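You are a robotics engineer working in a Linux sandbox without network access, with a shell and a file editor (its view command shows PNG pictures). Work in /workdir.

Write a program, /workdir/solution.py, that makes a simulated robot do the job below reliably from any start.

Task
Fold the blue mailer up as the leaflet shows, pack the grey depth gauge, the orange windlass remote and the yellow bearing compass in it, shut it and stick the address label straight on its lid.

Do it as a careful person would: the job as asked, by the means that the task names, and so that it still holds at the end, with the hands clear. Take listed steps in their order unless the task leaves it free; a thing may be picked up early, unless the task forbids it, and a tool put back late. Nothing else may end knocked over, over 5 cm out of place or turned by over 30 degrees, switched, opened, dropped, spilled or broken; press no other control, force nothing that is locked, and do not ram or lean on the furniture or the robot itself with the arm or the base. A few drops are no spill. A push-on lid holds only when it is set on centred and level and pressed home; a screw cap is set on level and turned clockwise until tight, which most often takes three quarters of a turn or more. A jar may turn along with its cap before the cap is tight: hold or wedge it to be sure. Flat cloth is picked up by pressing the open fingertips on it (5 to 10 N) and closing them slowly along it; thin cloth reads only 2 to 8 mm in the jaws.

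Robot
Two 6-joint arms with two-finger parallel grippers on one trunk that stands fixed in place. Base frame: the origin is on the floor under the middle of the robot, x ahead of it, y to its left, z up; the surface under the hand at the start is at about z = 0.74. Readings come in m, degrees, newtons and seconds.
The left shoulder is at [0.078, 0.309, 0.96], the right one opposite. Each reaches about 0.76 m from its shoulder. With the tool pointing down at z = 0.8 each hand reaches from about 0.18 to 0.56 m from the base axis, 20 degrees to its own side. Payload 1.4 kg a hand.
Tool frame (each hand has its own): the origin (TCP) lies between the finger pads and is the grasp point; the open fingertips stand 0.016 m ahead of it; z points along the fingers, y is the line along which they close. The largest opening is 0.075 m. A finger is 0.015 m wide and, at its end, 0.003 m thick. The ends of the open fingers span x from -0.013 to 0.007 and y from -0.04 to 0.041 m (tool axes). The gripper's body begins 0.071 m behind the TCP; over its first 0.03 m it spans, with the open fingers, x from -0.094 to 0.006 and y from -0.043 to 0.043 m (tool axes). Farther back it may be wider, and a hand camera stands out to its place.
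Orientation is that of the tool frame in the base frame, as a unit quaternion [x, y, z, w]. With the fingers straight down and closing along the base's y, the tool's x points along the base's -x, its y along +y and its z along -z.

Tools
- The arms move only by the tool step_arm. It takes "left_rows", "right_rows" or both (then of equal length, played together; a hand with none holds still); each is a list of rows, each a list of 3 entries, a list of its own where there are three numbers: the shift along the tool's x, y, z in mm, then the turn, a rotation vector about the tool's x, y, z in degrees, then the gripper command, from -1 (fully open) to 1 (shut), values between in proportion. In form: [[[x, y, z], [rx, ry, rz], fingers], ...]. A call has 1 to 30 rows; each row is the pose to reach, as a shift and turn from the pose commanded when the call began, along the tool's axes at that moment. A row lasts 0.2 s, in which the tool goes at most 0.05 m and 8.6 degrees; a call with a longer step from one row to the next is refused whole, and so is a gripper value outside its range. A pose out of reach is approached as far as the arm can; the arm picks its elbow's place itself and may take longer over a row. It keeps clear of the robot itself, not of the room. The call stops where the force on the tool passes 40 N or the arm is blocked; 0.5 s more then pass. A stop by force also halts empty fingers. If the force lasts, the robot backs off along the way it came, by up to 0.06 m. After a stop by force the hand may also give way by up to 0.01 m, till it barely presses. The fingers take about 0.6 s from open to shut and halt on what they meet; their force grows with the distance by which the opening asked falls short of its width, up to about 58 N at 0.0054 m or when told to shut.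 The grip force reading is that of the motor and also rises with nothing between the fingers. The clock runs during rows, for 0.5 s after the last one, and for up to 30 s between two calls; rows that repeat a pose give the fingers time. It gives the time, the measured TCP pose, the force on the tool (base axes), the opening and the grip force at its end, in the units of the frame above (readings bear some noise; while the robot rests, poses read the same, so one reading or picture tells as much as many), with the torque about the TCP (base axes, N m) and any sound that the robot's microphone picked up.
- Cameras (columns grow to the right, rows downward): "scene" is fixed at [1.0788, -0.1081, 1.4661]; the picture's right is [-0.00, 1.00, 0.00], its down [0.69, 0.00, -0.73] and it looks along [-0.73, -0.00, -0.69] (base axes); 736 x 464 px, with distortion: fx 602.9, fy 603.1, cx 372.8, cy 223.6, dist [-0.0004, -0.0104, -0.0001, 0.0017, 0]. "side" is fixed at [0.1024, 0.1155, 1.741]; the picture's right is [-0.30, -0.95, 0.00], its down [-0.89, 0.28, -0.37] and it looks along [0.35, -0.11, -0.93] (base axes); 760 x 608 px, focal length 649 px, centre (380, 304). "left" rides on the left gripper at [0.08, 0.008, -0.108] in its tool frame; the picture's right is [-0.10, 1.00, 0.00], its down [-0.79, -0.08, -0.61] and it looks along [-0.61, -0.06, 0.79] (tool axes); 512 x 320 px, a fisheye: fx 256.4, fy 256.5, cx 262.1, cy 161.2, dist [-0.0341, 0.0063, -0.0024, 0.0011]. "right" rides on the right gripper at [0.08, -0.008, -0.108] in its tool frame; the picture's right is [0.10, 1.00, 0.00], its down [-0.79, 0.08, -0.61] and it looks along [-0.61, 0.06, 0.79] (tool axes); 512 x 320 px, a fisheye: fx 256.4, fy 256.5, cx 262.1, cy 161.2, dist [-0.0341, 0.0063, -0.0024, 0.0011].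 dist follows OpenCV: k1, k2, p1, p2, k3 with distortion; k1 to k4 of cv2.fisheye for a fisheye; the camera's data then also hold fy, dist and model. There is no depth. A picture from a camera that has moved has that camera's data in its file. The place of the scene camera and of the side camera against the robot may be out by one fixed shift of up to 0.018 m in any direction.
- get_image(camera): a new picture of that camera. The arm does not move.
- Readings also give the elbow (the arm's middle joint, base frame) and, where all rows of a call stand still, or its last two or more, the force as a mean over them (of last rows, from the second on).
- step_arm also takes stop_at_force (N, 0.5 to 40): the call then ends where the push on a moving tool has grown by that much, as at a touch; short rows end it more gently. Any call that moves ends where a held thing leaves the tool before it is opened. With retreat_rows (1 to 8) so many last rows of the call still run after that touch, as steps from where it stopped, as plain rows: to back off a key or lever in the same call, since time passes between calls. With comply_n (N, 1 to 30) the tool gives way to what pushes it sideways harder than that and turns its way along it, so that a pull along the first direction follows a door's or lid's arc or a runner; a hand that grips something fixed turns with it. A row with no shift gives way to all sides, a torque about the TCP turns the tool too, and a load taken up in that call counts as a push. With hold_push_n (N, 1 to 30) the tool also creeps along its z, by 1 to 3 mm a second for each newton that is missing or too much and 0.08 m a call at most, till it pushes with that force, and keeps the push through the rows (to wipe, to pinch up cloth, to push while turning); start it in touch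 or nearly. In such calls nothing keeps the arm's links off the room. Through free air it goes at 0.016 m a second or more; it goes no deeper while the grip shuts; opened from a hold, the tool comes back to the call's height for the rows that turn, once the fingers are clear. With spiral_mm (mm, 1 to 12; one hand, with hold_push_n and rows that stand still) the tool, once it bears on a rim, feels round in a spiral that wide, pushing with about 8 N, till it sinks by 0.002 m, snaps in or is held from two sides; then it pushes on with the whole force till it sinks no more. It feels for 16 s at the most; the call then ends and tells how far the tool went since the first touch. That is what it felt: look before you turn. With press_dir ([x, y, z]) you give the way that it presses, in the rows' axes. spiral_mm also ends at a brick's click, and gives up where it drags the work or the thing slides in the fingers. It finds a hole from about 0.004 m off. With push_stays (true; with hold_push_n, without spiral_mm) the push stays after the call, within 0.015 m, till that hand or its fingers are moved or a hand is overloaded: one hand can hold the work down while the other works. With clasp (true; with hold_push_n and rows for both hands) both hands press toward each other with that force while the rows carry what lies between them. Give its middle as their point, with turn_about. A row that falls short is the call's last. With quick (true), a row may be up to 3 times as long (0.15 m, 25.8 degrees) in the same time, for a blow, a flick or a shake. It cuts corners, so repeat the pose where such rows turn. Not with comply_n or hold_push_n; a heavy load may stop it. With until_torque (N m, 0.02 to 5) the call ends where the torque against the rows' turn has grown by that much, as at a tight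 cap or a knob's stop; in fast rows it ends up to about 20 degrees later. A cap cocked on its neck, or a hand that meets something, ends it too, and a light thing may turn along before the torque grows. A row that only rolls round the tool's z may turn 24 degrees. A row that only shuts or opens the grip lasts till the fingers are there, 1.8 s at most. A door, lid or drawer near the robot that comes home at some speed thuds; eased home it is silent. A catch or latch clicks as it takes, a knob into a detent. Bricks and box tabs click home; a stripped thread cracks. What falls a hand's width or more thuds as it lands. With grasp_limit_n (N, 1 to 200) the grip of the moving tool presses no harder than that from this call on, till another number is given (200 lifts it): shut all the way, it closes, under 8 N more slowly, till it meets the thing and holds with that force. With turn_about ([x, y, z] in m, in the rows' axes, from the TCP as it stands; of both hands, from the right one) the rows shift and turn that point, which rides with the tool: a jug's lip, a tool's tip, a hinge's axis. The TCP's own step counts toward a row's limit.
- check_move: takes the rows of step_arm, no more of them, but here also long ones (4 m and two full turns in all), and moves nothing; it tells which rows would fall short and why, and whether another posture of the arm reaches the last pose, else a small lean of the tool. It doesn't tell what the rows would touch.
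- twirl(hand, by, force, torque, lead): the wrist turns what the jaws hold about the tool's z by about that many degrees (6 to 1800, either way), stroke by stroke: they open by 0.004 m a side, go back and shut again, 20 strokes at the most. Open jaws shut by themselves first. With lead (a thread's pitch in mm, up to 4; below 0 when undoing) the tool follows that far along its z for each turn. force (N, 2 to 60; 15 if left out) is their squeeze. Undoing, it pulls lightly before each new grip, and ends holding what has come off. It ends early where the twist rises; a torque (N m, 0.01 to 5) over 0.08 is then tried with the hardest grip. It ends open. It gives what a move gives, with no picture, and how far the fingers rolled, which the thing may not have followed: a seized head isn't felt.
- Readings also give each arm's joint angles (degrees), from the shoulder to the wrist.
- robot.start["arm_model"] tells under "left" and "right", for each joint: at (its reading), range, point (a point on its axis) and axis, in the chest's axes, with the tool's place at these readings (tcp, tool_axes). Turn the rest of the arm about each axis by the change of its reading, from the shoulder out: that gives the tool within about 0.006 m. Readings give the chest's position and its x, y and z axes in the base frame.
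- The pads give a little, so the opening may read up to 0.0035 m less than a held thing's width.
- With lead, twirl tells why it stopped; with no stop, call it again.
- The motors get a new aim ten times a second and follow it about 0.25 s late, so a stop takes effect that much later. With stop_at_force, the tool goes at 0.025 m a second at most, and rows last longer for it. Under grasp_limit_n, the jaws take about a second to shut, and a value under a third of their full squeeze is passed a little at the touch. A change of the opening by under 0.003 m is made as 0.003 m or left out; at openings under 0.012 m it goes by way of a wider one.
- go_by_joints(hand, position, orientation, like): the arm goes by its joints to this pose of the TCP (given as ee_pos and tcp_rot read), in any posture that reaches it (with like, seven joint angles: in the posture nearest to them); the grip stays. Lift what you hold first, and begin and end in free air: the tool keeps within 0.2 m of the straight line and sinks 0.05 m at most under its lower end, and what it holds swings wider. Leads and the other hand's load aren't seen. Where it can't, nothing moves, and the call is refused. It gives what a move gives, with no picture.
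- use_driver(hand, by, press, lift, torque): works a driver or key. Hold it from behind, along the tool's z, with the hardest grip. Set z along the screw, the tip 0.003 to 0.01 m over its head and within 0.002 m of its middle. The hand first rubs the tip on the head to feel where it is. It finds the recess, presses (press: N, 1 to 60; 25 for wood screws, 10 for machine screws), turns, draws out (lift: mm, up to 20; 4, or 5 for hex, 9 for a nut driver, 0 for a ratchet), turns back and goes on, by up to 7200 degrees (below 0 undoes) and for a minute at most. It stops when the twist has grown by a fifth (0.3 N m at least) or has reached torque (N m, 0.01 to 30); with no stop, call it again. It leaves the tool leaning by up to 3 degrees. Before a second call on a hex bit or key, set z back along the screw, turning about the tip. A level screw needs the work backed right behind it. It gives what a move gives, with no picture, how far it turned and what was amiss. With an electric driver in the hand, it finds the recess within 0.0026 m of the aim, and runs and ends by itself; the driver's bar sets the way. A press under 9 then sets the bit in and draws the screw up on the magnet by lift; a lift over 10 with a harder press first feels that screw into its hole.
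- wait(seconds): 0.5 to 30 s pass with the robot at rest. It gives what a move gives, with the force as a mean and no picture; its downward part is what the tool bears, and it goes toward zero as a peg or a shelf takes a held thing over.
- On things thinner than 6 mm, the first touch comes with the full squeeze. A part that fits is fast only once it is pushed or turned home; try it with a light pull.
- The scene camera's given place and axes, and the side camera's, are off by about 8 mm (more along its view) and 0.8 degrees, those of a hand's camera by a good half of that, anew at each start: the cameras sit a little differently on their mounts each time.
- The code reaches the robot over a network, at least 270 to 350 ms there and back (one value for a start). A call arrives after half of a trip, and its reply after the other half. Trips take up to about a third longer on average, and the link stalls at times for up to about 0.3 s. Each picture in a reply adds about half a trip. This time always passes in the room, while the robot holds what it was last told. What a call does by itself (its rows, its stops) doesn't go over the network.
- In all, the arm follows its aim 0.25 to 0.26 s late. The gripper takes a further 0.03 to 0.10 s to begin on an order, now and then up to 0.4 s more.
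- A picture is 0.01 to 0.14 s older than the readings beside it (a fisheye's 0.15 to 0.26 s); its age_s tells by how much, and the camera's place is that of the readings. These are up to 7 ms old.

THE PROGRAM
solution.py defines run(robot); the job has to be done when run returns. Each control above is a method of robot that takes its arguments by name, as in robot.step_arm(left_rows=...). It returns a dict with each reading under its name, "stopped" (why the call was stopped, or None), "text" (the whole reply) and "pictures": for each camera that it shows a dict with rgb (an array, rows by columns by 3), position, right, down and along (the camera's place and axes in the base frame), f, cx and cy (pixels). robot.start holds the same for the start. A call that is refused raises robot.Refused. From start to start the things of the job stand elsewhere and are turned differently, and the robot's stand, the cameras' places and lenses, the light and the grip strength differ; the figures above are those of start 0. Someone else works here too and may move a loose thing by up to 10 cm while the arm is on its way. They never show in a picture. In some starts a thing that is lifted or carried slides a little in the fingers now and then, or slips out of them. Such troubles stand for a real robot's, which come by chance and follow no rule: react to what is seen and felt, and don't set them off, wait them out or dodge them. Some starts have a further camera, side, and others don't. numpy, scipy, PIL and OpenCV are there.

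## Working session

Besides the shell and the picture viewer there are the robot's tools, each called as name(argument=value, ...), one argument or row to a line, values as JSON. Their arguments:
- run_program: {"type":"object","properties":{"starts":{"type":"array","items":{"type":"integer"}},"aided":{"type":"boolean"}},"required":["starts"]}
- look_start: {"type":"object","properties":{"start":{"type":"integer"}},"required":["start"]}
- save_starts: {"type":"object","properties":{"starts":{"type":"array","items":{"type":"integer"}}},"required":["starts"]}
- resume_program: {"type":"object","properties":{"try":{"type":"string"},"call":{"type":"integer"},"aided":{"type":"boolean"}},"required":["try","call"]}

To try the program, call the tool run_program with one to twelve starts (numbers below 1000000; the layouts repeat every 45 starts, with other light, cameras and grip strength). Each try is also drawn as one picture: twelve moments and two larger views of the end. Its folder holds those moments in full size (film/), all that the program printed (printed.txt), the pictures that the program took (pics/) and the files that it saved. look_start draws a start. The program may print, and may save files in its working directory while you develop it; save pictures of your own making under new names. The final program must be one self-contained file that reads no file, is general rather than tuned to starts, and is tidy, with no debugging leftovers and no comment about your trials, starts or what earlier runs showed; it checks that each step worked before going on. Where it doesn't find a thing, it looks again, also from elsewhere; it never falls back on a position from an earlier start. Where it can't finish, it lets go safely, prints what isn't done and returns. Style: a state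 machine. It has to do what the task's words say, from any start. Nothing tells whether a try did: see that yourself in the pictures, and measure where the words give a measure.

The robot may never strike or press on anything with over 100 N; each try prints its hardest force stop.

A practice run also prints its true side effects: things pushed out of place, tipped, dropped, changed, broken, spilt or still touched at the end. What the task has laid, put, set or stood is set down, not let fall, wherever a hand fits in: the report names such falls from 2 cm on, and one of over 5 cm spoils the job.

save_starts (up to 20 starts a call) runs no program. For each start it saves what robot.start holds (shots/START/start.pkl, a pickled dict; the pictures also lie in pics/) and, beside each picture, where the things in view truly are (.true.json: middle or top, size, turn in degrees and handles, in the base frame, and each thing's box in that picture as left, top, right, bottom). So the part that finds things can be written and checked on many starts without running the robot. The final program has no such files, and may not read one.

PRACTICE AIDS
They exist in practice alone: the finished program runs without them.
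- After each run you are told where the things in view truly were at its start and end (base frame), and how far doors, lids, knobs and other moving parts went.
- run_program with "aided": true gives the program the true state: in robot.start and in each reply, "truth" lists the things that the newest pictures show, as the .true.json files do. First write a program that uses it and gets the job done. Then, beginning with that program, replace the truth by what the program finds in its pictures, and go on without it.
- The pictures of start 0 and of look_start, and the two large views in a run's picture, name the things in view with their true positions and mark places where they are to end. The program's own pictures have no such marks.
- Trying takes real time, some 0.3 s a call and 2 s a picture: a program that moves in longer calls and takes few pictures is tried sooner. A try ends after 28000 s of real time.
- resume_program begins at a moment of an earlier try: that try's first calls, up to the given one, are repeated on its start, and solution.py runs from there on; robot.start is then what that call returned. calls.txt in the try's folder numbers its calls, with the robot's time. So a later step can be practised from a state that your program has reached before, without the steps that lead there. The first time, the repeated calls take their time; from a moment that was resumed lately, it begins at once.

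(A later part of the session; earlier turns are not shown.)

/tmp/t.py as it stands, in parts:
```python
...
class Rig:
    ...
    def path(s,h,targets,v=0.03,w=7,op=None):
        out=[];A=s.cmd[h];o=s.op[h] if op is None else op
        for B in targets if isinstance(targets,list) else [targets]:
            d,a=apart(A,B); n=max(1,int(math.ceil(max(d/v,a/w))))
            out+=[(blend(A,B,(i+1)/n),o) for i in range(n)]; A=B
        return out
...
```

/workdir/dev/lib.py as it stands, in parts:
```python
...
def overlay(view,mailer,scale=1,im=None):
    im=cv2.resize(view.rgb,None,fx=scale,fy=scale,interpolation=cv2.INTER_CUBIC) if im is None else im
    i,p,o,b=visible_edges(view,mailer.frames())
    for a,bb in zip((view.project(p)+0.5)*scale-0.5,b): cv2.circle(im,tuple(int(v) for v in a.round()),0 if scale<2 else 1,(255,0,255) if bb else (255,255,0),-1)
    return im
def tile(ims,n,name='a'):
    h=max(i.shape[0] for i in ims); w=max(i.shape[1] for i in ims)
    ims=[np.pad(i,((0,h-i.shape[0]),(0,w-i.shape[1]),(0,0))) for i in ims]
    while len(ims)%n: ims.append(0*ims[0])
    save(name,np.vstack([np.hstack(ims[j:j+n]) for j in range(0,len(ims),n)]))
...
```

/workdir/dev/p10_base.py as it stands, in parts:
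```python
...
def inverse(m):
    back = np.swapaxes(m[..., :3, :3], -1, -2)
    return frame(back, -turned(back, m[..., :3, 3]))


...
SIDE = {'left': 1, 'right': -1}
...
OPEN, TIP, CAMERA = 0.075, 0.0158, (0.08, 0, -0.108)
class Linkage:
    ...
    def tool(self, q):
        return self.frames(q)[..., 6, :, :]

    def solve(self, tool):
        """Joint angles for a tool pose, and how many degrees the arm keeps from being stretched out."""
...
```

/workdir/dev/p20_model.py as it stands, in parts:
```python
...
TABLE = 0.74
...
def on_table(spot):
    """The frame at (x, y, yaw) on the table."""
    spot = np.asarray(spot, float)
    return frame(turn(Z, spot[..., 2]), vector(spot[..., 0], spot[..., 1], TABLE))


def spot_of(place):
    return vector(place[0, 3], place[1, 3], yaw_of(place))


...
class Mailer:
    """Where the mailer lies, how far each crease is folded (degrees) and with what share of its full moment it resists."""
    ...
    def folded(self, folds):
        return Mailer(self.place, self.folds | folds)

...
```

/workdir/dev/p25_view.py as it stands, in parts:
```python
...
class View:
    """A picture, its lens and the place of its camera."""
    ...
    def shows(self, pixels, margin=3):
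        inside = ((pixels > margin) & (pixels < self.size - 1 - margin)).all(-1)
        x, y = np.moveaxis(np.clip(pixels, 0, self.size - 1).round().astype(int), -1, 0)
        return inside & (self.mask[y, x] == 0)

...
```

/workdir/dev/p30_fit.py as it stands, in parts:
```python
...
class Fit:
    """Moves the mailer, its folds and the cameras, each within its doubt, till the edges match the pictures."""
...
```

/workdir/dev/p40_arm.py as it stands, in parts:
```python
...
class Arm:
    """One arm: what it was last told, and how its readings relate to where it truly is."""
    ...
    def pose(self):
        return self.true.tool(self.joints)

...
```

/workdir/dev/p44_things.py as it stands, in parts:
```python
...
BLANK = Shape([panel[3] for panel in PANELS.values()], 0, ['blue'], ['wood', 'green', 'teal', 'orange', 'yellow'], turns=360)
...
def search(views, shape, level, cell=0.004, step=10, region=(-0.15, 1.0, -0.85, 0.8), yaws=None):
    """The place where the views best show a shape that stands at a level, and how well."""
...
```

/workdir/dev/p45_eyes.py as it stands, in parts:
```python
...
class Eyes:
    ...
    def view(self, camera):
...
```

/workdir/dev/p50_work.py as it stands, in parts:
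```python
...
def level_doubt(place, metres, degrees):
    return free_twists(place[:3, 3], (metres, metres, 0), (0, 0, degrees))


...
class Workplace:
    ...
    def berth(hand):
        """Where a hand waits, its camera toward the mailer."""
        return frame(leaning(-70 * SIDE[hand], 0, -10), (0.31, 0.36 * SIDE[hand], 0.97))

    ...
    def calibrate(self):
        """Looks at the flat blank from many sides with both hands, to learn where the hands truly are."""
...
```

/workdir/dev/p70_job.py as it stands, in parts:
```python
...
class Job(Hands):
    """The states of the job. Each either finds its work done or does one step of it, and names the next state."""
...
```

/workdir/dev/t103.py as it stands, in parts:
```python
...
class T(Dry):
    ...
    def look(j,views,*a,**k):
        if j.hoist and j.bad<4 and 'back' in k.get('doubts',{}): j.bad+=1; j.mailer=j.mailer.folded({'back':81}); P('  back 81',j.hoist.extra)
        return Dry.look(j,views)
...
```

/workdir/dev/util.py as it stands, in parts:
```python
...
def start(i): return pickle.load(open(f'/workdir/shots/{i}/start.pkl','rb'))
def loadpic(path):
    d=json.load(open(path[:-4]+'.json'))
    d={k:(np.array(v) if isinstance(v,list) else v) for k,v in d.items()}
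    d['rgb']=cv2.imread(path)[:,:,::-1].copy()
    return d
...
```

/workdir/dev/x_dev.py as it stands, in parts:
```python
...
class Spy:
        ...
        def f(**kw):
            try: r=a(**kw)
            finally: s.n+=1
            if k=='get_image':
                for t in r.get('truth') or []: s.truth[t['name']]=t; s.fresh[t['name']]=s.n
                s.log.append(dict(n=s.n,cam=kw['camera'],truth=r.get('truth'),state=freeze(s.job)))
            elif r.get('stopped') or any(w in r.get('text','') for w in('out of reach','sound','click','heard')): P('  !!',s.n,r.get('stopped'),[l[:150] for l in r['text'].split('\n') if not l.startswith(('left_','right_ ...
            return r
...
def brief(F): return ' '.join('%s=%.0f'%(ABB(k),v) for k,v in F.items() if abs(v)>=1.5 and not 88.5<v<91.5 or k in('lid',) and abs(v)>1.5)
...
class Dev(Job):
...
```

View /tmp/a.png

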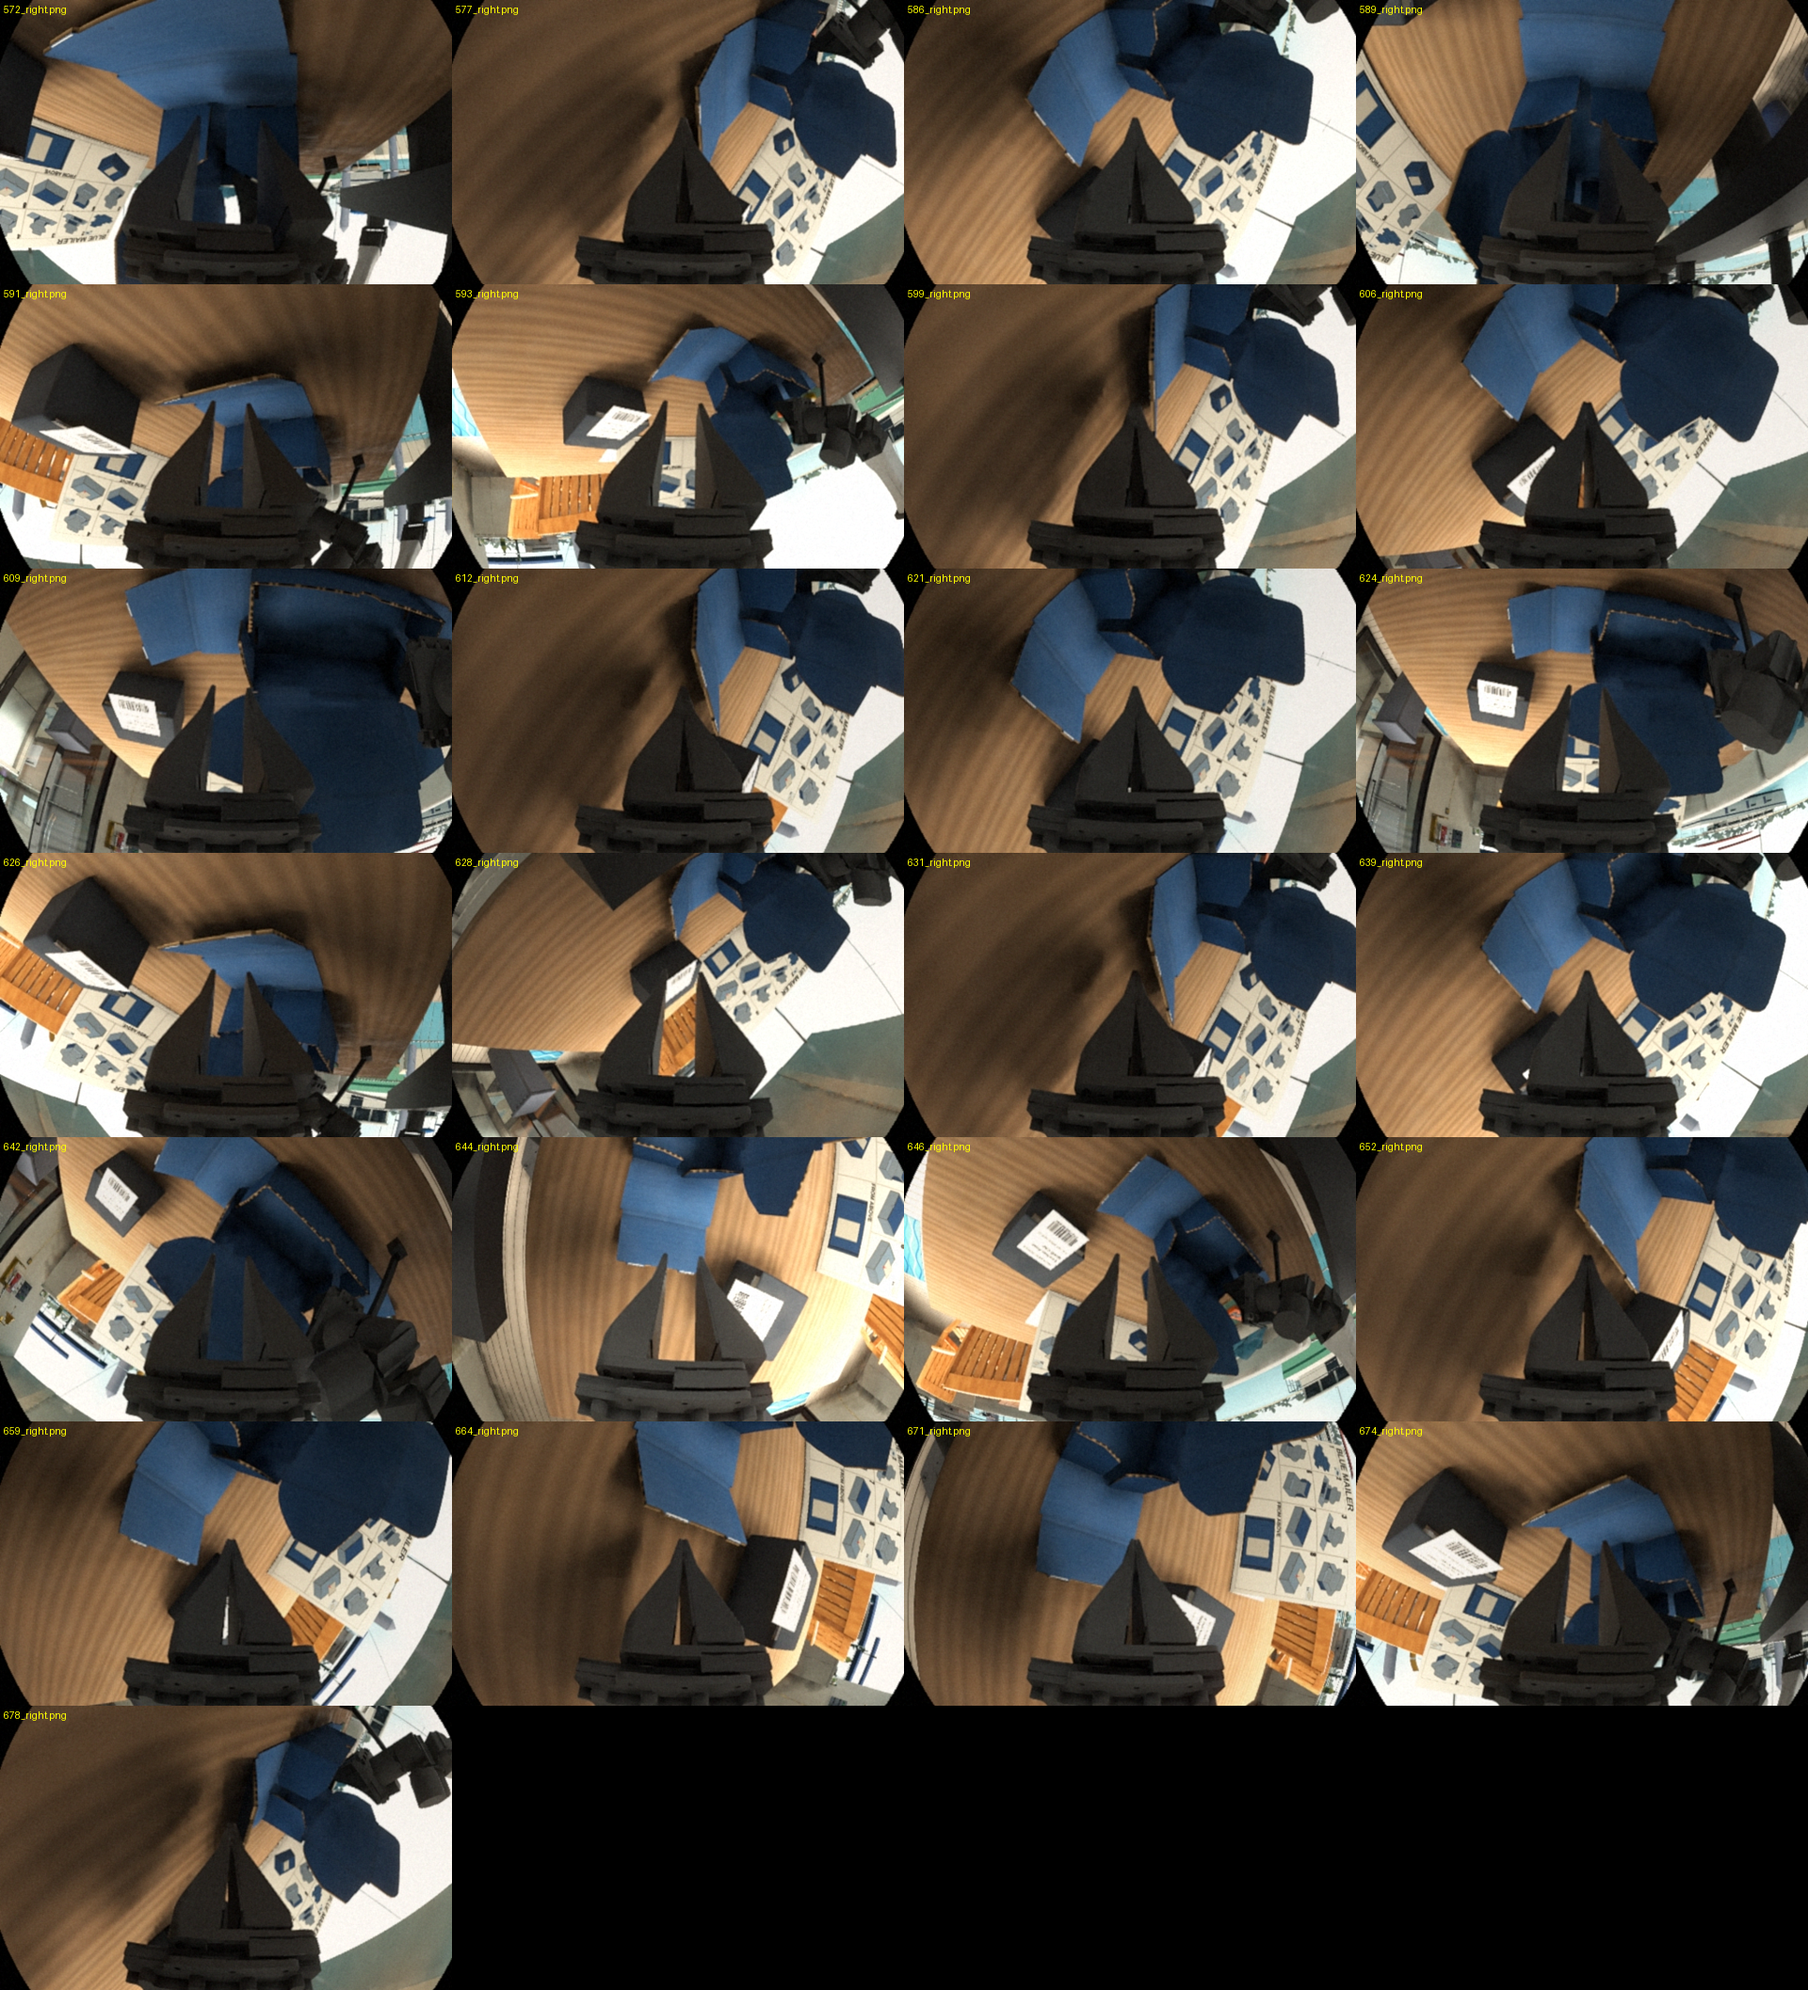

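```bash
cd /workdir/dev; cat p45_eyes.py; sed -n 30,70p lib.py; cat util.py | head -30; ls ../runs/078_start118/pics | sort -n | grep png | head -190 | tr '\n' ' '
```

```text
# ---------------------------------------------------------------- looking

def own_hand_mask(view, tool, opening):
    """Where a hand camera's picture shows the hand itself."""
    finger = np.array([(0.007, 0, 0.016), (0.007, 0.003, 0.016), (-0.005, 0, 0.016), (-0.005, 0.003, 0.016),
                       (0.007, 0.007, -0.018), (0.007, 0.022, -0.055), (0.007, 0.022, -0.068), (0.007, 0, -0.068),
                       (-0.05, 0, -0.033), (-0.094, 0, -0.05), (-0.094, 0, -0.068)]) + (0, opening / 2, 0)
    palm = np.array([(x, y, z) for x in (-0.094, 0.008) for y in (-0.05, 0, 0.05) for z in (-0.062, -0.1)])
    mask = np.zeros(view.size[::-1], np.uint8)
    for part in (finger, finger * (1, -1, 1), palm):
        cv2.fillConvexPoly(mask, cv2.convexHull(view.project(carry(tool, part)).round().astype(np.int32)), 1)
    return cv2.dilate(mask, np.ones((7, 7), np.uint8))


def rim_mask(view):
    """The black corners of a fisheye's picture."""
    rim = cv2.morphologyEx((view.smooth.max(2) < 14).astype(np.uint8), cv2.MORPH_OPEN, np.ones((5, 5), np.uint8))
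    rim[:, 70:-70] = 0
    return cv2.dilate(rim, np.ones((7, 7), np.uint8))


class Eyes:
    """Takes pictures with the cameras' corrected places, and calibrates the arms and cameras on the flat blank."""

    ERROR_DOUBT = np.array([(1, 1, 1, 3, 2.5, 2.5), (0, 0.05, 0.12, 0.2, 0.2, 0)])
    STAND_DOUBT = np.array([0.01, 0.008, 0.006, 0.01, 0.02, 0.001])
    MOUNT_DOUBT = np.array([0.004, 0.004, 0.008, 0.007, 0.007, 0.007])

    def __init__(self, motion):
        self.robot, self.arms = motion.robot, motion.arms
        self.fixed = {name: None for name in self.robot.start['pictures'] if name not in SIDE}
        self.calibrated, self.last = False, {}

    def arms_before(self, camera):
        margin = (0, 0, 0, 0.008 if self.calibrated else 0.02)
        return np.vstack([arm_balls(arm.true.frames(arm.joints), arm.opening) + margin
                          for hand, arm in self.arms.items() if hand != camera])

    def views(self, *cameras):
        return [self.view(camera) for camera in cameras]

    def view(self, camera):
        view = self.last[camera] = View(self.robot.get_image(camera=camera)['pictures'][camera])
        view.camera, view.robot = camera, self.arms_before(camera)
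        if camera in SIDE:
            arm = self.arms[camera]
            arm.seen = np.zeros(6)
            view.reading = arm.reading
            view.nominal = inverse(arm.nominal.tool(arm.reading)) @ view.pose
            view.pose = arm.pose @ view.nominal @ arm.mount
            view.mask = own_hand_mask(view, arm.pose, arm.opening) | rim_mask(view)
            view.slack = (joint_twists(arm.true.frames(arm.joints)).T * np.radians(SLACK) if self.calibrated
                          else free_twists(view.eye, 0.012, 3))
        elif self.fixed[camera] is None:
            view.slack = free_twists(view.eye, 0.008, 0.6)
        else:
            view.pose, view.slack = self.fixed[camera], free_twists(view.eye, 0.001, 0.1)
        return view

    def imagine(self, hand, tools, opening):
        """The views, but for their pictures, that a hand's camera would have at these poses of the tool."""
        views, robot = [copy.copy(self.last[hand]) for _ in tools], self.arms_before(hand)
        for view, tool in zip(views, tools):
            view.pose, view.robot = tool @ view.nominal @ self.arms[hand].mount, robot
            view.mask = own_hand_mask(view, tool, opening) if view is views[0] else views[0].mask
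        return views

    def learn(self, fit):
        """Keeps what a fit shows of where each hand is."""
        for k, view in enumerate(fit.views):
            if view.camera in SIDE and abs(view.reading - self.arms[view.camera].reading).max() < 0.5:
                self.arms[view.camera].seen = SLACK * fit.x[fit.part(2 + k)]

    def calibrate(self, place, views):
        """Finds the joints' errors, the cameras' places and the blank's place, which it returns."""
        sights, fits = [], [Fit(Mailer(place), [view], np.zeros((6, 0)), {}, rounds=11) for view in views]
        views = [fit.views[0] for fit in fits]
        for view, fit in zip(views, fits):
            if view.camera in SIDE and fit.quality > 0.5:
                doubt = view.slack @ np.linalg.inv(fit.information[-6:, -6:] + np.eye(6)) @ view.slack.T
                frames = self.arms[view.camera].nominal.frames(view.reading)
                slack = joint_twists(frames).T * np.radians(SLACK)
                whiten = np.linalg.inv(np.linalg.cholesky(doubt + slack @ slack.T))
                sights.append((view, np.array([np.ones(6), gravity_torque(frames)]), whiten))

        def unpack(x):
            arms = {hand: (part[:12].reshape(2, 6) * self.ERROR_DOUBT + (0 * SAG, SAG),
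                           Linkage(hand, small_motion(part[12:18] * self.STAND_DOUBT)),
                           small_motion(part[18:] * self.MOUNT_DOUBT))
                    for hand, part in zip(SIDE, x[3:].reshape(2, 24))}
            return place @ frame(turn(Z, x[2]), (0.01 * x[0], 0.01 * x[1], 0)) @ inverse(place), arms

        def misfits(x):
            moved, arms = unpack(x)
            rows = []
            for view, terms, whiten in sights:
                errors, linkage, mount = arms[view.camera]
                camera = linkage.tool(view.reading + (errors * terms).sum(0)) @ view.nominal @ mount
                seen = moved @ view.pose
                off = rotvec(seen[:3, :3] @ camera[:3, :3].T)
                rows.append(whiten @ np.r_[seen[:3, 3] - camera[:3, 3] - cross(off, camera[:3, 3]), off])
            return np.array(rows)

        if len(sights) < 10:
            raise Setback('too few of the views show the blank')
        x, weights = np.zeros(51), np.ones((len(sights), 1))
        for _ in range(4):
            x = least_squares(lambda x: np.r_[(misfits(x) * weights).ravel(), x], x, max_nfev=6, x_scale=1.0).x
            sizes = np.sqrt((misfits(x) ** 2).mean(1))
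            weights = 1 / np.sqrt(1 + (sizes[:, None] / 1.5) ** 4)
        good = [view.camera for (view, _, _), misfit in zip(sights, sizes) if misfit < 2]
        if min(good.count(hand) for hand in SIDE) < 5:
            raise Setback('the views of the blank do not agree')
        moved, arms = unpack(x)
        for hand, arm in self.arms.items():
            arm.errors, arm.true, arm.mount = arms[hand]
        for fit in sorted(fits, key=lambda fit: fit.score):
            if fit.views[0].camera in self.fixed:
                self.fixed[fit.views[0].camera] = moved @ fit.views[0].pose
        self.calibrated = True
        return moved @ place
class Replay:
    start={}; truth={}; fresh={}; n=0
    def __init__(s,pics): s.pics=pics
    def get_image(s,camera): return dict(pictures={camera:s.pics[camera]})
def logs(run):
    L=pickle.load(open(folder(run)+'/log.pkl','rb'))
    F=sorted((f for f in glob.glob(folder(run)+'/pics/*.png') if not os.path.basename(f).startswith('000')),key=lambda f:int(os.path.basename(f).split('_')[0]))
    G=[l for l in L if 'cam' in l]
    if len(F)!=len(G): print('pics',len(F),'log',len(G))
    for l,f in zip(G[::-1],F[::-1]): l['run']=run; l['file']=f
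    return L
def picture(l): return l.get('pic') or loadpic(l['file'])
def replay(l):
    j=thaw(l['state'],Replay({l['cam']:picture(l)})); j.eyes.__dict__.setdefault('last',{}); return j,j.eyes.view(l['cam'])
def worst(j,h,M,n=3,other=None):
    a=j.arms[h]; R=[]
    for part,steps in M.parts.items():
        for k,s in enumerate(steps):
            if s.card is None: continue
            q=a.true.solve(s.pose)[0]; Q=Posture(a,q[None],np.array([s.opening]),s.yielding(a.true.frames(q))[None]); m=j.room.margins(Q,s.card.frames(),other,s.touch)[0]
            R.append((round(float(m.min()),2),part,k,m.round(1).tolist(),q.round().tolist()))
    for r in sorted(R)[:n]: print('   ',*r)

class Idle: start={}; truth={}; fresh={}; n=0
def load(run,n):
    L=pickle.load(open(folder(run)+'/log.pkl','rb')); l=[l for l in L if l['n']<=n][-1]; return thaw(l['state'],Idle())
import json,glob,pickle,os
import numpy as np, cv2
from scipy.spatial.transform import Rotation as Rot
np.set_printoptions(precision=4,suppress=True,linewidth=200)
def truth(i):
    T={}
    for f in glob.glob(f'/workdir/shots/{i}/pics/*.true.json'):
        for t in json.load(open(f))['things']: T[t['name']]=t
    return T
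def start(i): return pickle.load(open(f'/workdir/shots/{i}/start.pkl','rb'))
def loadpic(path):
    d=json.load(open(path[:-4]+'.json'))
    d={k:(np.array(v) if isinstance(v,list) else v) for k,v in d.items()}
    d['rgb']=cv2.imread(path)[:,:,::-1].copy()
    return d
def save(name,rgb): cv2.imwrite('/workdir/v/'+name+'.png',np.ascontiguousarray(rgb[:,:,::-1]) if rgb.ndim==3 else rgb)
def gam(im,g=0.6): return (255*(im/255.)**g).astype(np.uint8)
def proj(c,P):
    R=np.array([c['right'],c['down'],c['along']]); X=(np.asarray(P)-c['position'])@R.T
    fx=c['f']; fy=c.get('fy',fx); d=c.get('dist')
    if c.get('model')=='fisheye':
        r=np.hypot(X[...,0],X[...,1])+1e-12; t=np.arctan2(r,X[...,2]); t2=t*t
        s=t*(1+t2*(d[0]+t2*(d[1]+t2*(d[2]+t2*d[3]))))/r
        x,y=X[...,0]*s,X[...,1]*s
    else:
        x,y=X[...,0]/X[...,2],X[...,1]/X[...,2]
        if d is not None:
            r2=x*x+y*y; k=1+r2*(d[0]+r2*(d[1]+r2*d[4]))
            x,y=x*k+2*d[2]*x*y+d[3]*(r2+2*x*x), y*k+d[2]*(r2+2*y*y)+2*d[3]*x*y
    return np.stack([fx*x+c['cx'],fy*y+c['cy']],-1)
000_left.png 000_right.png 000_scene.png 000_side.png 001_scene.png 002_side.png 003_scene.png 006_left.png 007_right.png 010_left.png 011_right.png 014_left.png 015_right.png 018_left.png 019_right.png 022_left.png 023_right.png 025_left.png 027_right.png 030_left.png 031_right.png 033_left.png 034_right.png 038_scene.png 039_side.png 040_scene.png 041_side.png 045_left.png 049_right.png 051_left.png 054_right.png 058_right.png 059_scene.png 073_right.png 074_scene.png 077_right.png 082_right.png 083_scene.png 093_right.png 094_scene.png 099_right.png 100_scene.png 111_left.png 112_scene.png 132_left.png 133_scene.png 139_right.png 140_scene.png 153_right.png 154_scene.png 161_left.png 162_scene.png 173_right.png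 174_scene.png 195_right.png 196_scene.png 203_right.png 204_scene.png 220_right.png 221_scene.png 226_right.png 227_scene.png 237_right.png 238_scene.png 241_right.png 244_left.png 249_left.png 250_scene.png 258_right.png 259_scene.png 269_left.png 271_scene.png 272_right.png 273_scene.png 278_left.png 279_scene.png 290_right.png 291_scene.png 303_right.png 304_scene.png 310_left.png 311_scene.png 320_right.png 321_scene.png 333_right.png 334_scene.png 336_right.png 342_right.png 343_scene.png 352_right.png 353_scene.png 355_right.png 356_scene.png 364_right.png 365_scene.png 367_right.png 368_scene.png 378_right.png 379_scene.png 383_right.png 384_scene.png 399_right.png 400_scene.png 403_right.png 404_scene.png 415_left.png 416_scene.png 435_left.png 436_scene.png 441_right.png 442_scene.png 457_right.png 458_scene.png 461_left.png 462_scene.png 471_right.png 472_scene.png 482_right.png 483_scene.png 487_right.png 488_scene.png 503_right.png 504_scene.png 508_right.png 509_scene.png 517_left.png 518_scene.png 526_left.png 527_scene.png 534_right.png 535_scene.png 550_right.png 551_scene.png 554_right.png 555_scene.png 563_left.png 564_scene.png 572_right.png 573_scene.png 577_right.png 578_scene.png 586_right.png 587_scene.png 589_right.png 591_right.png 593_right.png 599_right.png 600_scene.png 606_right.png 607_scene.png 609_right.png 612_right.png 613_scene.png 621_right.png 622_scene.png 624_right.png 626_right.png 628_right.png 631_right.png 632_scene.png 639_right.png 640_scene.png 642_right.png 644_right.png 646_right.png 652_right.png 653_scene.png 659_right.png 660_scene.png 664_right.png 665_scene.png 671_right.png 672_scene.png 674_right.png 678_right.png 679_scene.png 686_right.png 687_scene.png 692_right.png 693_scene.png 700_right.png 701_scene.png 706_right.png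 707_scene.png 714_right.png 715_scene.png 717_right.png 718_scene.png 725_right.png 726_scene.png 
```

```bash
cd /workdir/dev; cat p30_fit.py
```

```text
# ---------------------------------------------------------------- the mailer in pictures

def outline_samples(step=0.004):
    """Points on the panels' outlines: panel, place, outward normal, and whether the edge is a cut one."""
    polygons = [p[3].astype(np.float32) for p in PANELS.values()]
    rows = []
    for index, polygon in enumerate(polygons):
        for a, b in zip(polygon, np.roll(polygon, -1, 0)):
            length = float(np.linalg.norm(b - a))
            normal = np.array([b[1] - a[1], a[0] - b[0]]) / length
            count = max(1, int(length / step))
            for t in (np.arange(count) + 0.5) / count:
                u, v = a + t * (b - a)
                notch, tab = abs(v) < 0.012 and u < -0.12, abs(v) > 0.24 and 0.02 < abs(u) < 0.045
                beside = tuple(float(c) for c in (u, v) + normal * 0.0005)
                cut = all(cv2.pointPolygonTest(p, beside, False) < 0 for p in polygons)
                far = tuple(float(c) for c in (u, v) + normal * 0.005)
                slit = cut and any(cv2.pointPolygonTest(p, far, False) >= 0 for p in polygons)
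                if not notch and not tab:
                    rows.append((index, u, v, *normal, cut, slit))
    rows = np.array(rows)
    return rows[:, 0].astype(int), rows[:, 1:3], rows[:, 3:5], rows[:, 5] > 0, rows[:, 6] > 0


def carried_by():
    """[i, j]: whether panel i moves when the crease of panel j is folded."""
    table = np.zeros((len(NAMES), len(NAMES)), bool)
    for i, name in enumerate(NAMES):
        while name is not None:
            table[i, NAMES.index(name)] = True
            name = PANELS[name][0]
    return table


def outline_bounds():
    """For each panel the half planes (nx, ny, offset) that bound it."""
    bounds = np.zeros((len(NAMES), max(len(p[3]) for p in PANELS.values()), 3))
    for index, (_, _, _, outline) in enumerate(PANELS.values()):
        hull = cv2.convexHull(outline.astype(np.float32))[:, 0].astype(float)
        for k, (a, b) in enumerate(zip(hull, np.roll(hull, -1, 0))):
            normal = unit((b[1] - a[1], a[0] - b[0]))
            bounds[index, k] = *normal, normal @ a
    return bounds


SAMPLE_PANEL, SAMPLE_PLACE, SAMPLE_NORMAL, SAMPLE_CUT, SAMPLE_SLIT = outline_samples()
CARRIED, BOUNDS = carried_by(), outline_bounds()


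def first_hits(frames, eye, points):
    """Where the rays through these points first meet a panel: the share of the way (inf for none), the panel."""
    rotation, origin = frames[:, :3, :3], frames[:, :3, 3]
    start = np.einsum('pi,pij->pj', eye - origin, rotation)
    rays = (points - eye) @ rotation
    with np.errstate(divide='ignore', invalid='ignore'):
        share = (CARD / 2 - start[:, None, 2]) / rays[..., 2]
        place = start[:, None, :2] + share[..., None] * rays[..., :2]
        inside = (place @ BOUNDS[..., :2].transpose(0, 2, 1) <= BOUNDS[:, None, :, 2] + 1e-9).all(2)
    share = np.where(inside & (share > 0), share, np.inf)
    return share.min(0), share.argmin(0)


def visible_edges(view, frames):
    """Edge samples that the view should show: index, place, outward direction, and whether card lies behind."""
    m = frames[SAMPLE_PANEL]
    middle = np.einsum('nij,nj->ni', m[:, :3, :2], SAMPLE_PLACE) + m[:, :3, 2] * CARD / 2 + m[:, :3, 3]
    normal = np.einsum('nij,nj->ni', m[:, :3, :2], SAMPLE_NORMAL)
    face = m[:, :3, 2]
    distance = np.linalg.norm(middle - view.eye, axis=1)
    out = np.cross(np.cross(face, normal), middle - view.eye)
    out *= (np.sign((out * normal).sum(1) + 1e-12) / np.linalg.norm(out, axis=1))[:, None]
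    facing = (face * (view.eye - middle)).sum(1) / distance
    corner = middle + scaled(face, np.sign(np.where(SAMPLE_CUT, facing, (face * out).sum(1))) * CARD / 2)
    pixel = (distance / view.focal[0])[:, None]
    beyond, other = first_hits(frames, view.eye, corner + out * 3.5 * pixel)
    before = first_hits(frames, view.eye, middle - normal * 0.001)[0]
    clear = 1 - 0.004 / distance
    backed = np.isfinite(beyond)
    beside = np.where(SAMPLE_SLIT[:, None], normal * 0.005, out * 0.0007)
    slit = ~backed & np.isfinite(first_hits(frames, view.eye, middle + beside)[0])
    askew = abs((frames[other, :3, 2] * face).sum(1)) < 0.85
    keep = (~slit & (distance > 0.06) & (abs(facing) * 0.05 > 7 * pixel[:, 0]) & (before > clear) & (beyond > clear) & view.shows(view.project(corner), 5)
            & (~backed | (SAMPLE_CUT & askew & (beyond > 1 + 0.006 / distance))))
    index = np.flatnonzero(keep)
    index = index[~view.hidden(corner[index])]
    return index, corner[index], out[index], backed[index]


def find_edges(view, pixels, normals, reach, backed):
    """For each line across an edge: how far out the picture shows the edge (nan where it does not)."""
    spacing = np.maximum(reach / 16, 0.4)[:, None]
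    steps = np.arange(-24, 25) * spacing
    lines = pixels[:, None] + steps[..., None] * normals[:, None]
    blue, light = view.sample(view.blueness, lines), view.sample(view.light, lines)
    steps, inner, outer = steps[:, 7:-7], blue[:, :-14], blue[:, 14:]
    fall = (blue[:, 5:-9] - blue[:, 9:-5]) * ((inner > 0.12) & (outer < 0.6 * inner - 0.08))
    shade = abs(light[:, 5:-9] - light[:, 9:-5]) * ((inner > 0.12) & (outer > 0.12))
    strength = np.where(backed[:, None], shade, fall) * (abs(steps) <= reach[:, None] + spacing)
    strength *= view.shows(lines[:, 7:-7])
    best = np.clip((strength * (1 - 0.4 * (steps / reach[:, None]) ** 2)).argmax(1), 1, steps.shape[1] - 2)
    rows = np.arange(len(best))
    a, b, c = strength[rows, best - 1], strength[rows, best], strength[rows, best + 1]
    offset = steps[rows, best] + spacing[:, 0] * np.clip(0.5 * (a - c) / (a - 2 * b + c - 1e-9), -1, 1)
    return np.where((b > 0.06) & (b >= a) & (b >= c), offset, np.nan)


class Fit:
    """Moves the mailer, its folds and the cameras, each within its doubt, till the edges match the pictures."""

    def __init__(self, mailer, views, place_doubt, fold_doubt, rounds=9):
        self.start, self.views, self.place_doubt = mailer, [copy.copy(view) for view in views], place_doubt
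        self.fold_doubt = np.array([fold_doubt.get(name, 0.0) for name in NAMES[1:]])
        self.start_poses = [view.pose for view in views]
        self.bounds = np.cumsum([0, place_doubt.shape[1], len(self.fold_doubt)] + [v.slack.shape[1] for v in views])
        self.x = np.zeros(self.bounds[-1])
        self.mailer = mailer
        for k in range(rounds):
            self.improve(3 * 0.6 ** k if k < rounds - 2 else 0)

    def part(self, k):
        return slice(self.bounds[k], self.bounds[k + 1])

    def measure(self, k, frames, width):
        """Rows of the linear problem for one view."""
        view = self.views[k]
        index, points, out, backed = visible_edges(view, frames)
        if not len(index):
            return np.zeros((0, len(self.x))), *np.zeros((4, 0))
        pixels = view.project(points)
        slope = np.stack([view.project(points + a * 1e-5) - pixels for a in (X, Y, Z)], 2) * 1e5
        along = np.einsum('nij,nj->ni', slope, np.cross(out, points - view.eye))
        normals = along[:, ::-1] * (1, -1) / np.linalg.norm(along, axis=1)[:, None]
        normals *= np.sign(np.einsum('ni,nij,nj->n', normals, slope, out))[:, None]
        pull = np.einsum('ni,nij->nj', normals, slope)
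        lever = np.c_[pull, np.cross(points, pull)]
        creases = twist(carry(frames, CREASE_POINTS), turned(frames, CREASE_AXES))
        rows = np.zeros((len(index), len(self.x)))
        rows[:, self.part(0)] = lever @ self.place_doubt
        rows[:, self.part(1)] = (lever @ creases.T * CARRIED[SAMPLE_PANEL[index]])[:, 1:] * np.radians(self.fold_doubt)
        rows[:, self.part(2 + k)] = -lever @ view.slack
        reach = np.clip(width * np.linalg.norm(rows, axis=1), 2.5, 45)
        noise = np.hypot(0.4, 0.0005 * np.linalg.norm(pull, axis=1)) * np.where(backed, 1.7, 1)
        return rows, find_edges(view, pixels, normals, reach, backed), np.maximum(noise, reach / 5), index, backed

    def improve(self, width):
        frames = self.mailer.frames()
        parts = [self.measure(k, frames, width) for k in range(len(self.views))]
        rows, offsets, noise, index, backed = (np.concatenate(column) for column in zip(*parts))
        found = np.isfinite(offsets)
        self.telling = abs(rows[:, self.part(1)]) > 0.08 * self.fold_doubt
        rows, offsets, noise = rows[found], offsets[found], noise[found]
        step = np.zeros(len(self.x))
        for scale in (3, 2, 1.5, 1.2, 1):
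            weight = 0.25 / noise ** 2 / (1 + ((offsets - rows @ step) / (scale * noise)) ** 2)
            self.information = (rows.T * weight) @ rows
            step = np.linalg.solve(self.information + np.eye(len(step)), (rows.T * weight) @ offsets - self.x)
        self.x += step
        self.spread = np.sqrt(np.diag(np.linalg.inv(self.information + np.eye(len(step)))))
        matched = np.zeros(len(found), bool)
        matched[found] = abs(offsets - rows @ step) < 2 * noise
        self.panel, self.matched, self.backed = SAMPLE_PANEL[index.astype(int)], matched, backed > 0
        folds = np.array(list(self.start.folds.values())) + self.x[self.part(1)] * self.fold_doubt
        self.mailer = Mailer(twisted(self.start.place, self.place_doubt @ self.x[self.part(0)]), zip(NAMES[1:], folds))
        for k, view in enumerate(self.views):
            view.pose = twisted(self.start_poses[k], view.slack @ self.x[self.part(2 + k)])

    @property
    def quality(self):
        """The share of the expected outline that the pictures show where it should be."""
        return self.matched[~self.backed].sum() / max(30, (~self.backed).sum())

    @property
    def score(self):
        return (np.where(self.matched, 1, -1) * np.where(self.backed, 0.5, 1)).sum()

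    def shows(self, name):
        """Whether the pictures pin down the angle of a crease."""
        k = NAMES.index(name) - 1
        own = self.matched[self.telling[:, k]]
        return own.sum() >= max(12, 0.55 * len(own)) and self.spread[self.part(1)][k] * self.fold_doubt[k] < 1.4


def insight(view, frames, name):
    """How much a view would tell of the angle of a crease."""
    k = NAMES.index(name)
    index, points, out, backed = visible_edges(view, frames)
    own = CARRIED[SAMPLE_PANEL[index], k]
    motion = cross(turned(frames[k], CREASE_AXES[k]), points - carry(frames[k], CREASE_POINTS[k]))
    rates = np.minimum(abs((motion * out).sum(1)) / size(points - view.eye), 0.15)
    return (rates ** 2 * np.where(backed, 0.25, 1))[own].sum() * min(1.0, (~own & ~backed).sum() / 100)


def panel_loops():
    """The panels' outlines with their long sides cut up, for lenses that bend them: panel and place of each point."""
    rows = [(index, *(a + t * (b - a)), CARD / 2) for index, (_, _, _, outline) in enumerate(PANELS.values())
            for a, b in zip(outline, np.roll(outline, -1, 0)) for t in np.arange(0, 1, 1 / math.ceil(size(b - a) / 0.05))]
    rows = np.array(rows)
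    return rows[:, 0].astype(int), rows[:, 1:]


LOOP_PANEL, LOOP_PLACE = panel_loops()


def coverage(views, mailers):
    """For each of the mailers: by how much its silhouettes in the views cover more blue than other colours."""
    points = np.array([carry(mailer.frames()[LOOP_PANEL], LOOP_PLACE) for mailer in mailers])
    scores, cuts = np.zeros(len(mailers)), np.flatnonzero(np.diff(LOOP_PANEL)) + 1
    for view in views:
        evidence = cv2.resize(view.evidence(['blue'], ['wood', 'green', 'grey', 'dark', 'white']), None, fx=1 / 3, fy=1 / 3,
                              interpolation=cv2.INTER_AREA)
        area = (3 * max(size(points.mean((0, 1)) - view.eye), 0.2) / view.focal[0]) ** 2
        for k, pixels in enumerate(np.clip((view.project(points) - 1) / 3, -3000, 3000)):
            mask = np.zeros(evidence.shape, np.uint8)
            for loop in np.split((8 * pixels).astype(np.int32), cuts):
                cv2.fillPoly(mask, [loop], 1, shift=3)
            scores[k] += area * evidence[mask > 0].sum()
    return scores


def seek(views, mailer, metres, degrees, ranges, random):
    """The mailer, moved so far at the most and with folds within their ranges, that best covers the blue."""
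    def guess(x, y, yaw, *folds):
        return Mailer(mailer.place @ frame(turn(Z, yaw), (x, y, 0)), mailer.folds | dict(zip(ranges, folds)))

    bounds = [(-metres, metres)] * 2 + [(-degrees, degrees)] + list(ranges.values())
    best = optimise(lambda tries: coverage(views, [guess(*row) for row in tries]), *zip(*bounds), random, 90, 9)[0]
    return guess(*best)
```

```bash
cd /workdir/dev; cat > rp.py <<'EOF'
# offline calibration of a final-build run from its own pictures
from lib import *
class Tape:
    truth={}; fresh={}; n=0
    def __init__(s,run,i):
        s.D='/workdir/runs/%s/pics/'%run; s.start=start(i); s.F={int(os.path.basename(f).split('_')[0]):f for f in glob.glob(s.D+'*.png') if not os.path.basename(f).startswith('000')}
        s.start['pictures']={os.path.basename(f)[4:-4]:loadpic(f) for f in glob.glob(s.D+'000_*.png')}
    def get_image(s,camera): return dict(pictures={camera:s.pic})
def nominal_cam(j,h):
    S=start(0); a=Arm(h,S); return inverse(a.nominal.tool(a.reading))@View(S['pictures'][h]).pose
def see(j,n,opening=0.02):
    T=j.eyes.robot; f=T.F[n]; cam=f.split('_')[-1][:-4]; T.pic=loadpic(f)
    if cam in SIDE:
        a=j.arms[cam]; a.reading=a.nominal.solve(View(T.pic).pose@inverse(nominal_cam(j,cam)))[0]; a.goal=a.reading.copy(); a.opening=opening
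    return j.eyes.view(cam)
def calibrated(run):
    T=Tape(run,0); j=Dev(T); N=sorted(T.F); fixed=len(j.eyes.fixed)
    views=[see(j,n) for n in N[:fixed]]; place=search(views,BLANK,TABLE,0.006,4)[0]; j.mailer=Fit(Mailer(place),views,level_doubt(place,0.012,2.5),{}).mailer
    before=see(j,N[fixed]); views=[see(j,n,OPEN) for n in N[fixed+1:fixed+17]]
    for h in SIDE: a=j.arms[h]; a.reading=a.true.solve(j.berth(h))[0]
    views+=[see(j,n) for n in N[fixed+17:2*fixed+17]]
    j.mailer=Mailer(j.eyes.calibrate(j.mailer.place,views+[before])); return j
EOF
cat > t104.py <<'EOF'
from rp import *
j=calibrated('078_start118'); print(spot_of(j.mailer.place),[a.errors.round(2) for a in j.arms.values()])
F={'back':43,'front':87,'right front ear':87,'left front ear':87,'right back ear':80,'left back ear':88,'right inner':25,'left inner':15}
j.mailer=Mailer(on_table((.382,-.125,-3)),F); ims=[]
def go(ns,op,**k):
    V=[see(j,n,o) for n,o in zip(ns,op)]; f=Job.look(j,V,**k); print(ns,'q%.2f'%f.quality,spot_of(f.mailer.place).round(3),brief(f.mailer.folds),[f.shows(n) for n in k.get('ranges',())],j.arms['right'].seen.round(2))
    ims.extend(cv2.resize(overlay(v,f.mailer,2),(900,562),interpolation=cv2.INTER_AREA) for v in f.views[:2]); return f
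go([554,555],[.04,0],metres=.01,degrees=3,doubts={'right inner':8,'left inner':8,'back':3})
go([563,564],[.02,0],doubts={'back':3})
j.mailer=j.mailer.folded({'back':88})
go([572,573],[.04,0],doubts={'back':3,'lid':3})
go([577,578],[0,0],doubts={'right inner':3})
j.mailer=j.mailer.folded({'right outer':45})
go([586,587],[0,0],metres=.005,degrees=2,ranges={'right outer':(0,70),'right inner':(0,80)})
tile(ims,2)
EOF
export OMP_NUM_THREADS=1 OPENBLAS_NUM_THREADS=1; time python3 t104.py
```

```text
[ 0.306 -0.171 19.808] [array([[-0.2 , -0.61,  0.08,  1.46,  0.8 ,  1.63],
       [ 0.  ,  0.05,  0.09,  0.45,  0.37,  0.  ]]), array([[ 0.51,  0.13, -0.36, -0.74,  0.82,  2.75],
       [ 0.  ,  0.04,  0.07,  0.57,  0.35,  0.  ]])]
[554, 555] q0.74 [ 0.38  -0.119 -2.526] fr=87 bk=42 LfrE=87 LbkE=88 Linner=13 RfrE=87 RbkE=80 Rinner=17 [] [-0.06  0.07 -0.03 -0.05 -0.08  0.05]
[563, 564] q0.66 [ 0.382 -0.122 -2.742] fr=87 bk=41 LfrE=87 LbkE=88 Linner=13 RfrE=87 RbkE=79 Rinner=17 [] [-0.06  0.07 -0.03 -0.05 -0.08  0.05]
[572, 573] q0.66 [ 0.379 -0.118 -2.571] fr=87 LfrE=87 LbkE=88 Linner=13 RfrE=87 RbkE=79 Rinner=17 [] [-0.17  0.1   0.07 -0.   -0.14  0.11]
[577, 578] q0.69 [ 0.381 -0.118 -2.377] fr=87 LfrE=87 LbkE=88 Linner=13 RfrE=87 RbkE=79 Rinner=18 [] [ 0.01  0.08  0.1   0.02 -0.29 -0.19]
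[586, 587] q0.72 [ 0.38  -0.117 -3.244] fr=88 LfrE=87 LbkE=88 Linner=13 RfrE=87 RbkE=79 Rinner=25 [np.True_, np.True_] [ 0.02  0.07  0.09 -0.06 -0.25 -0.21]
real	0m15.622s
user	0m13.853s
sys	0m0.417s
```

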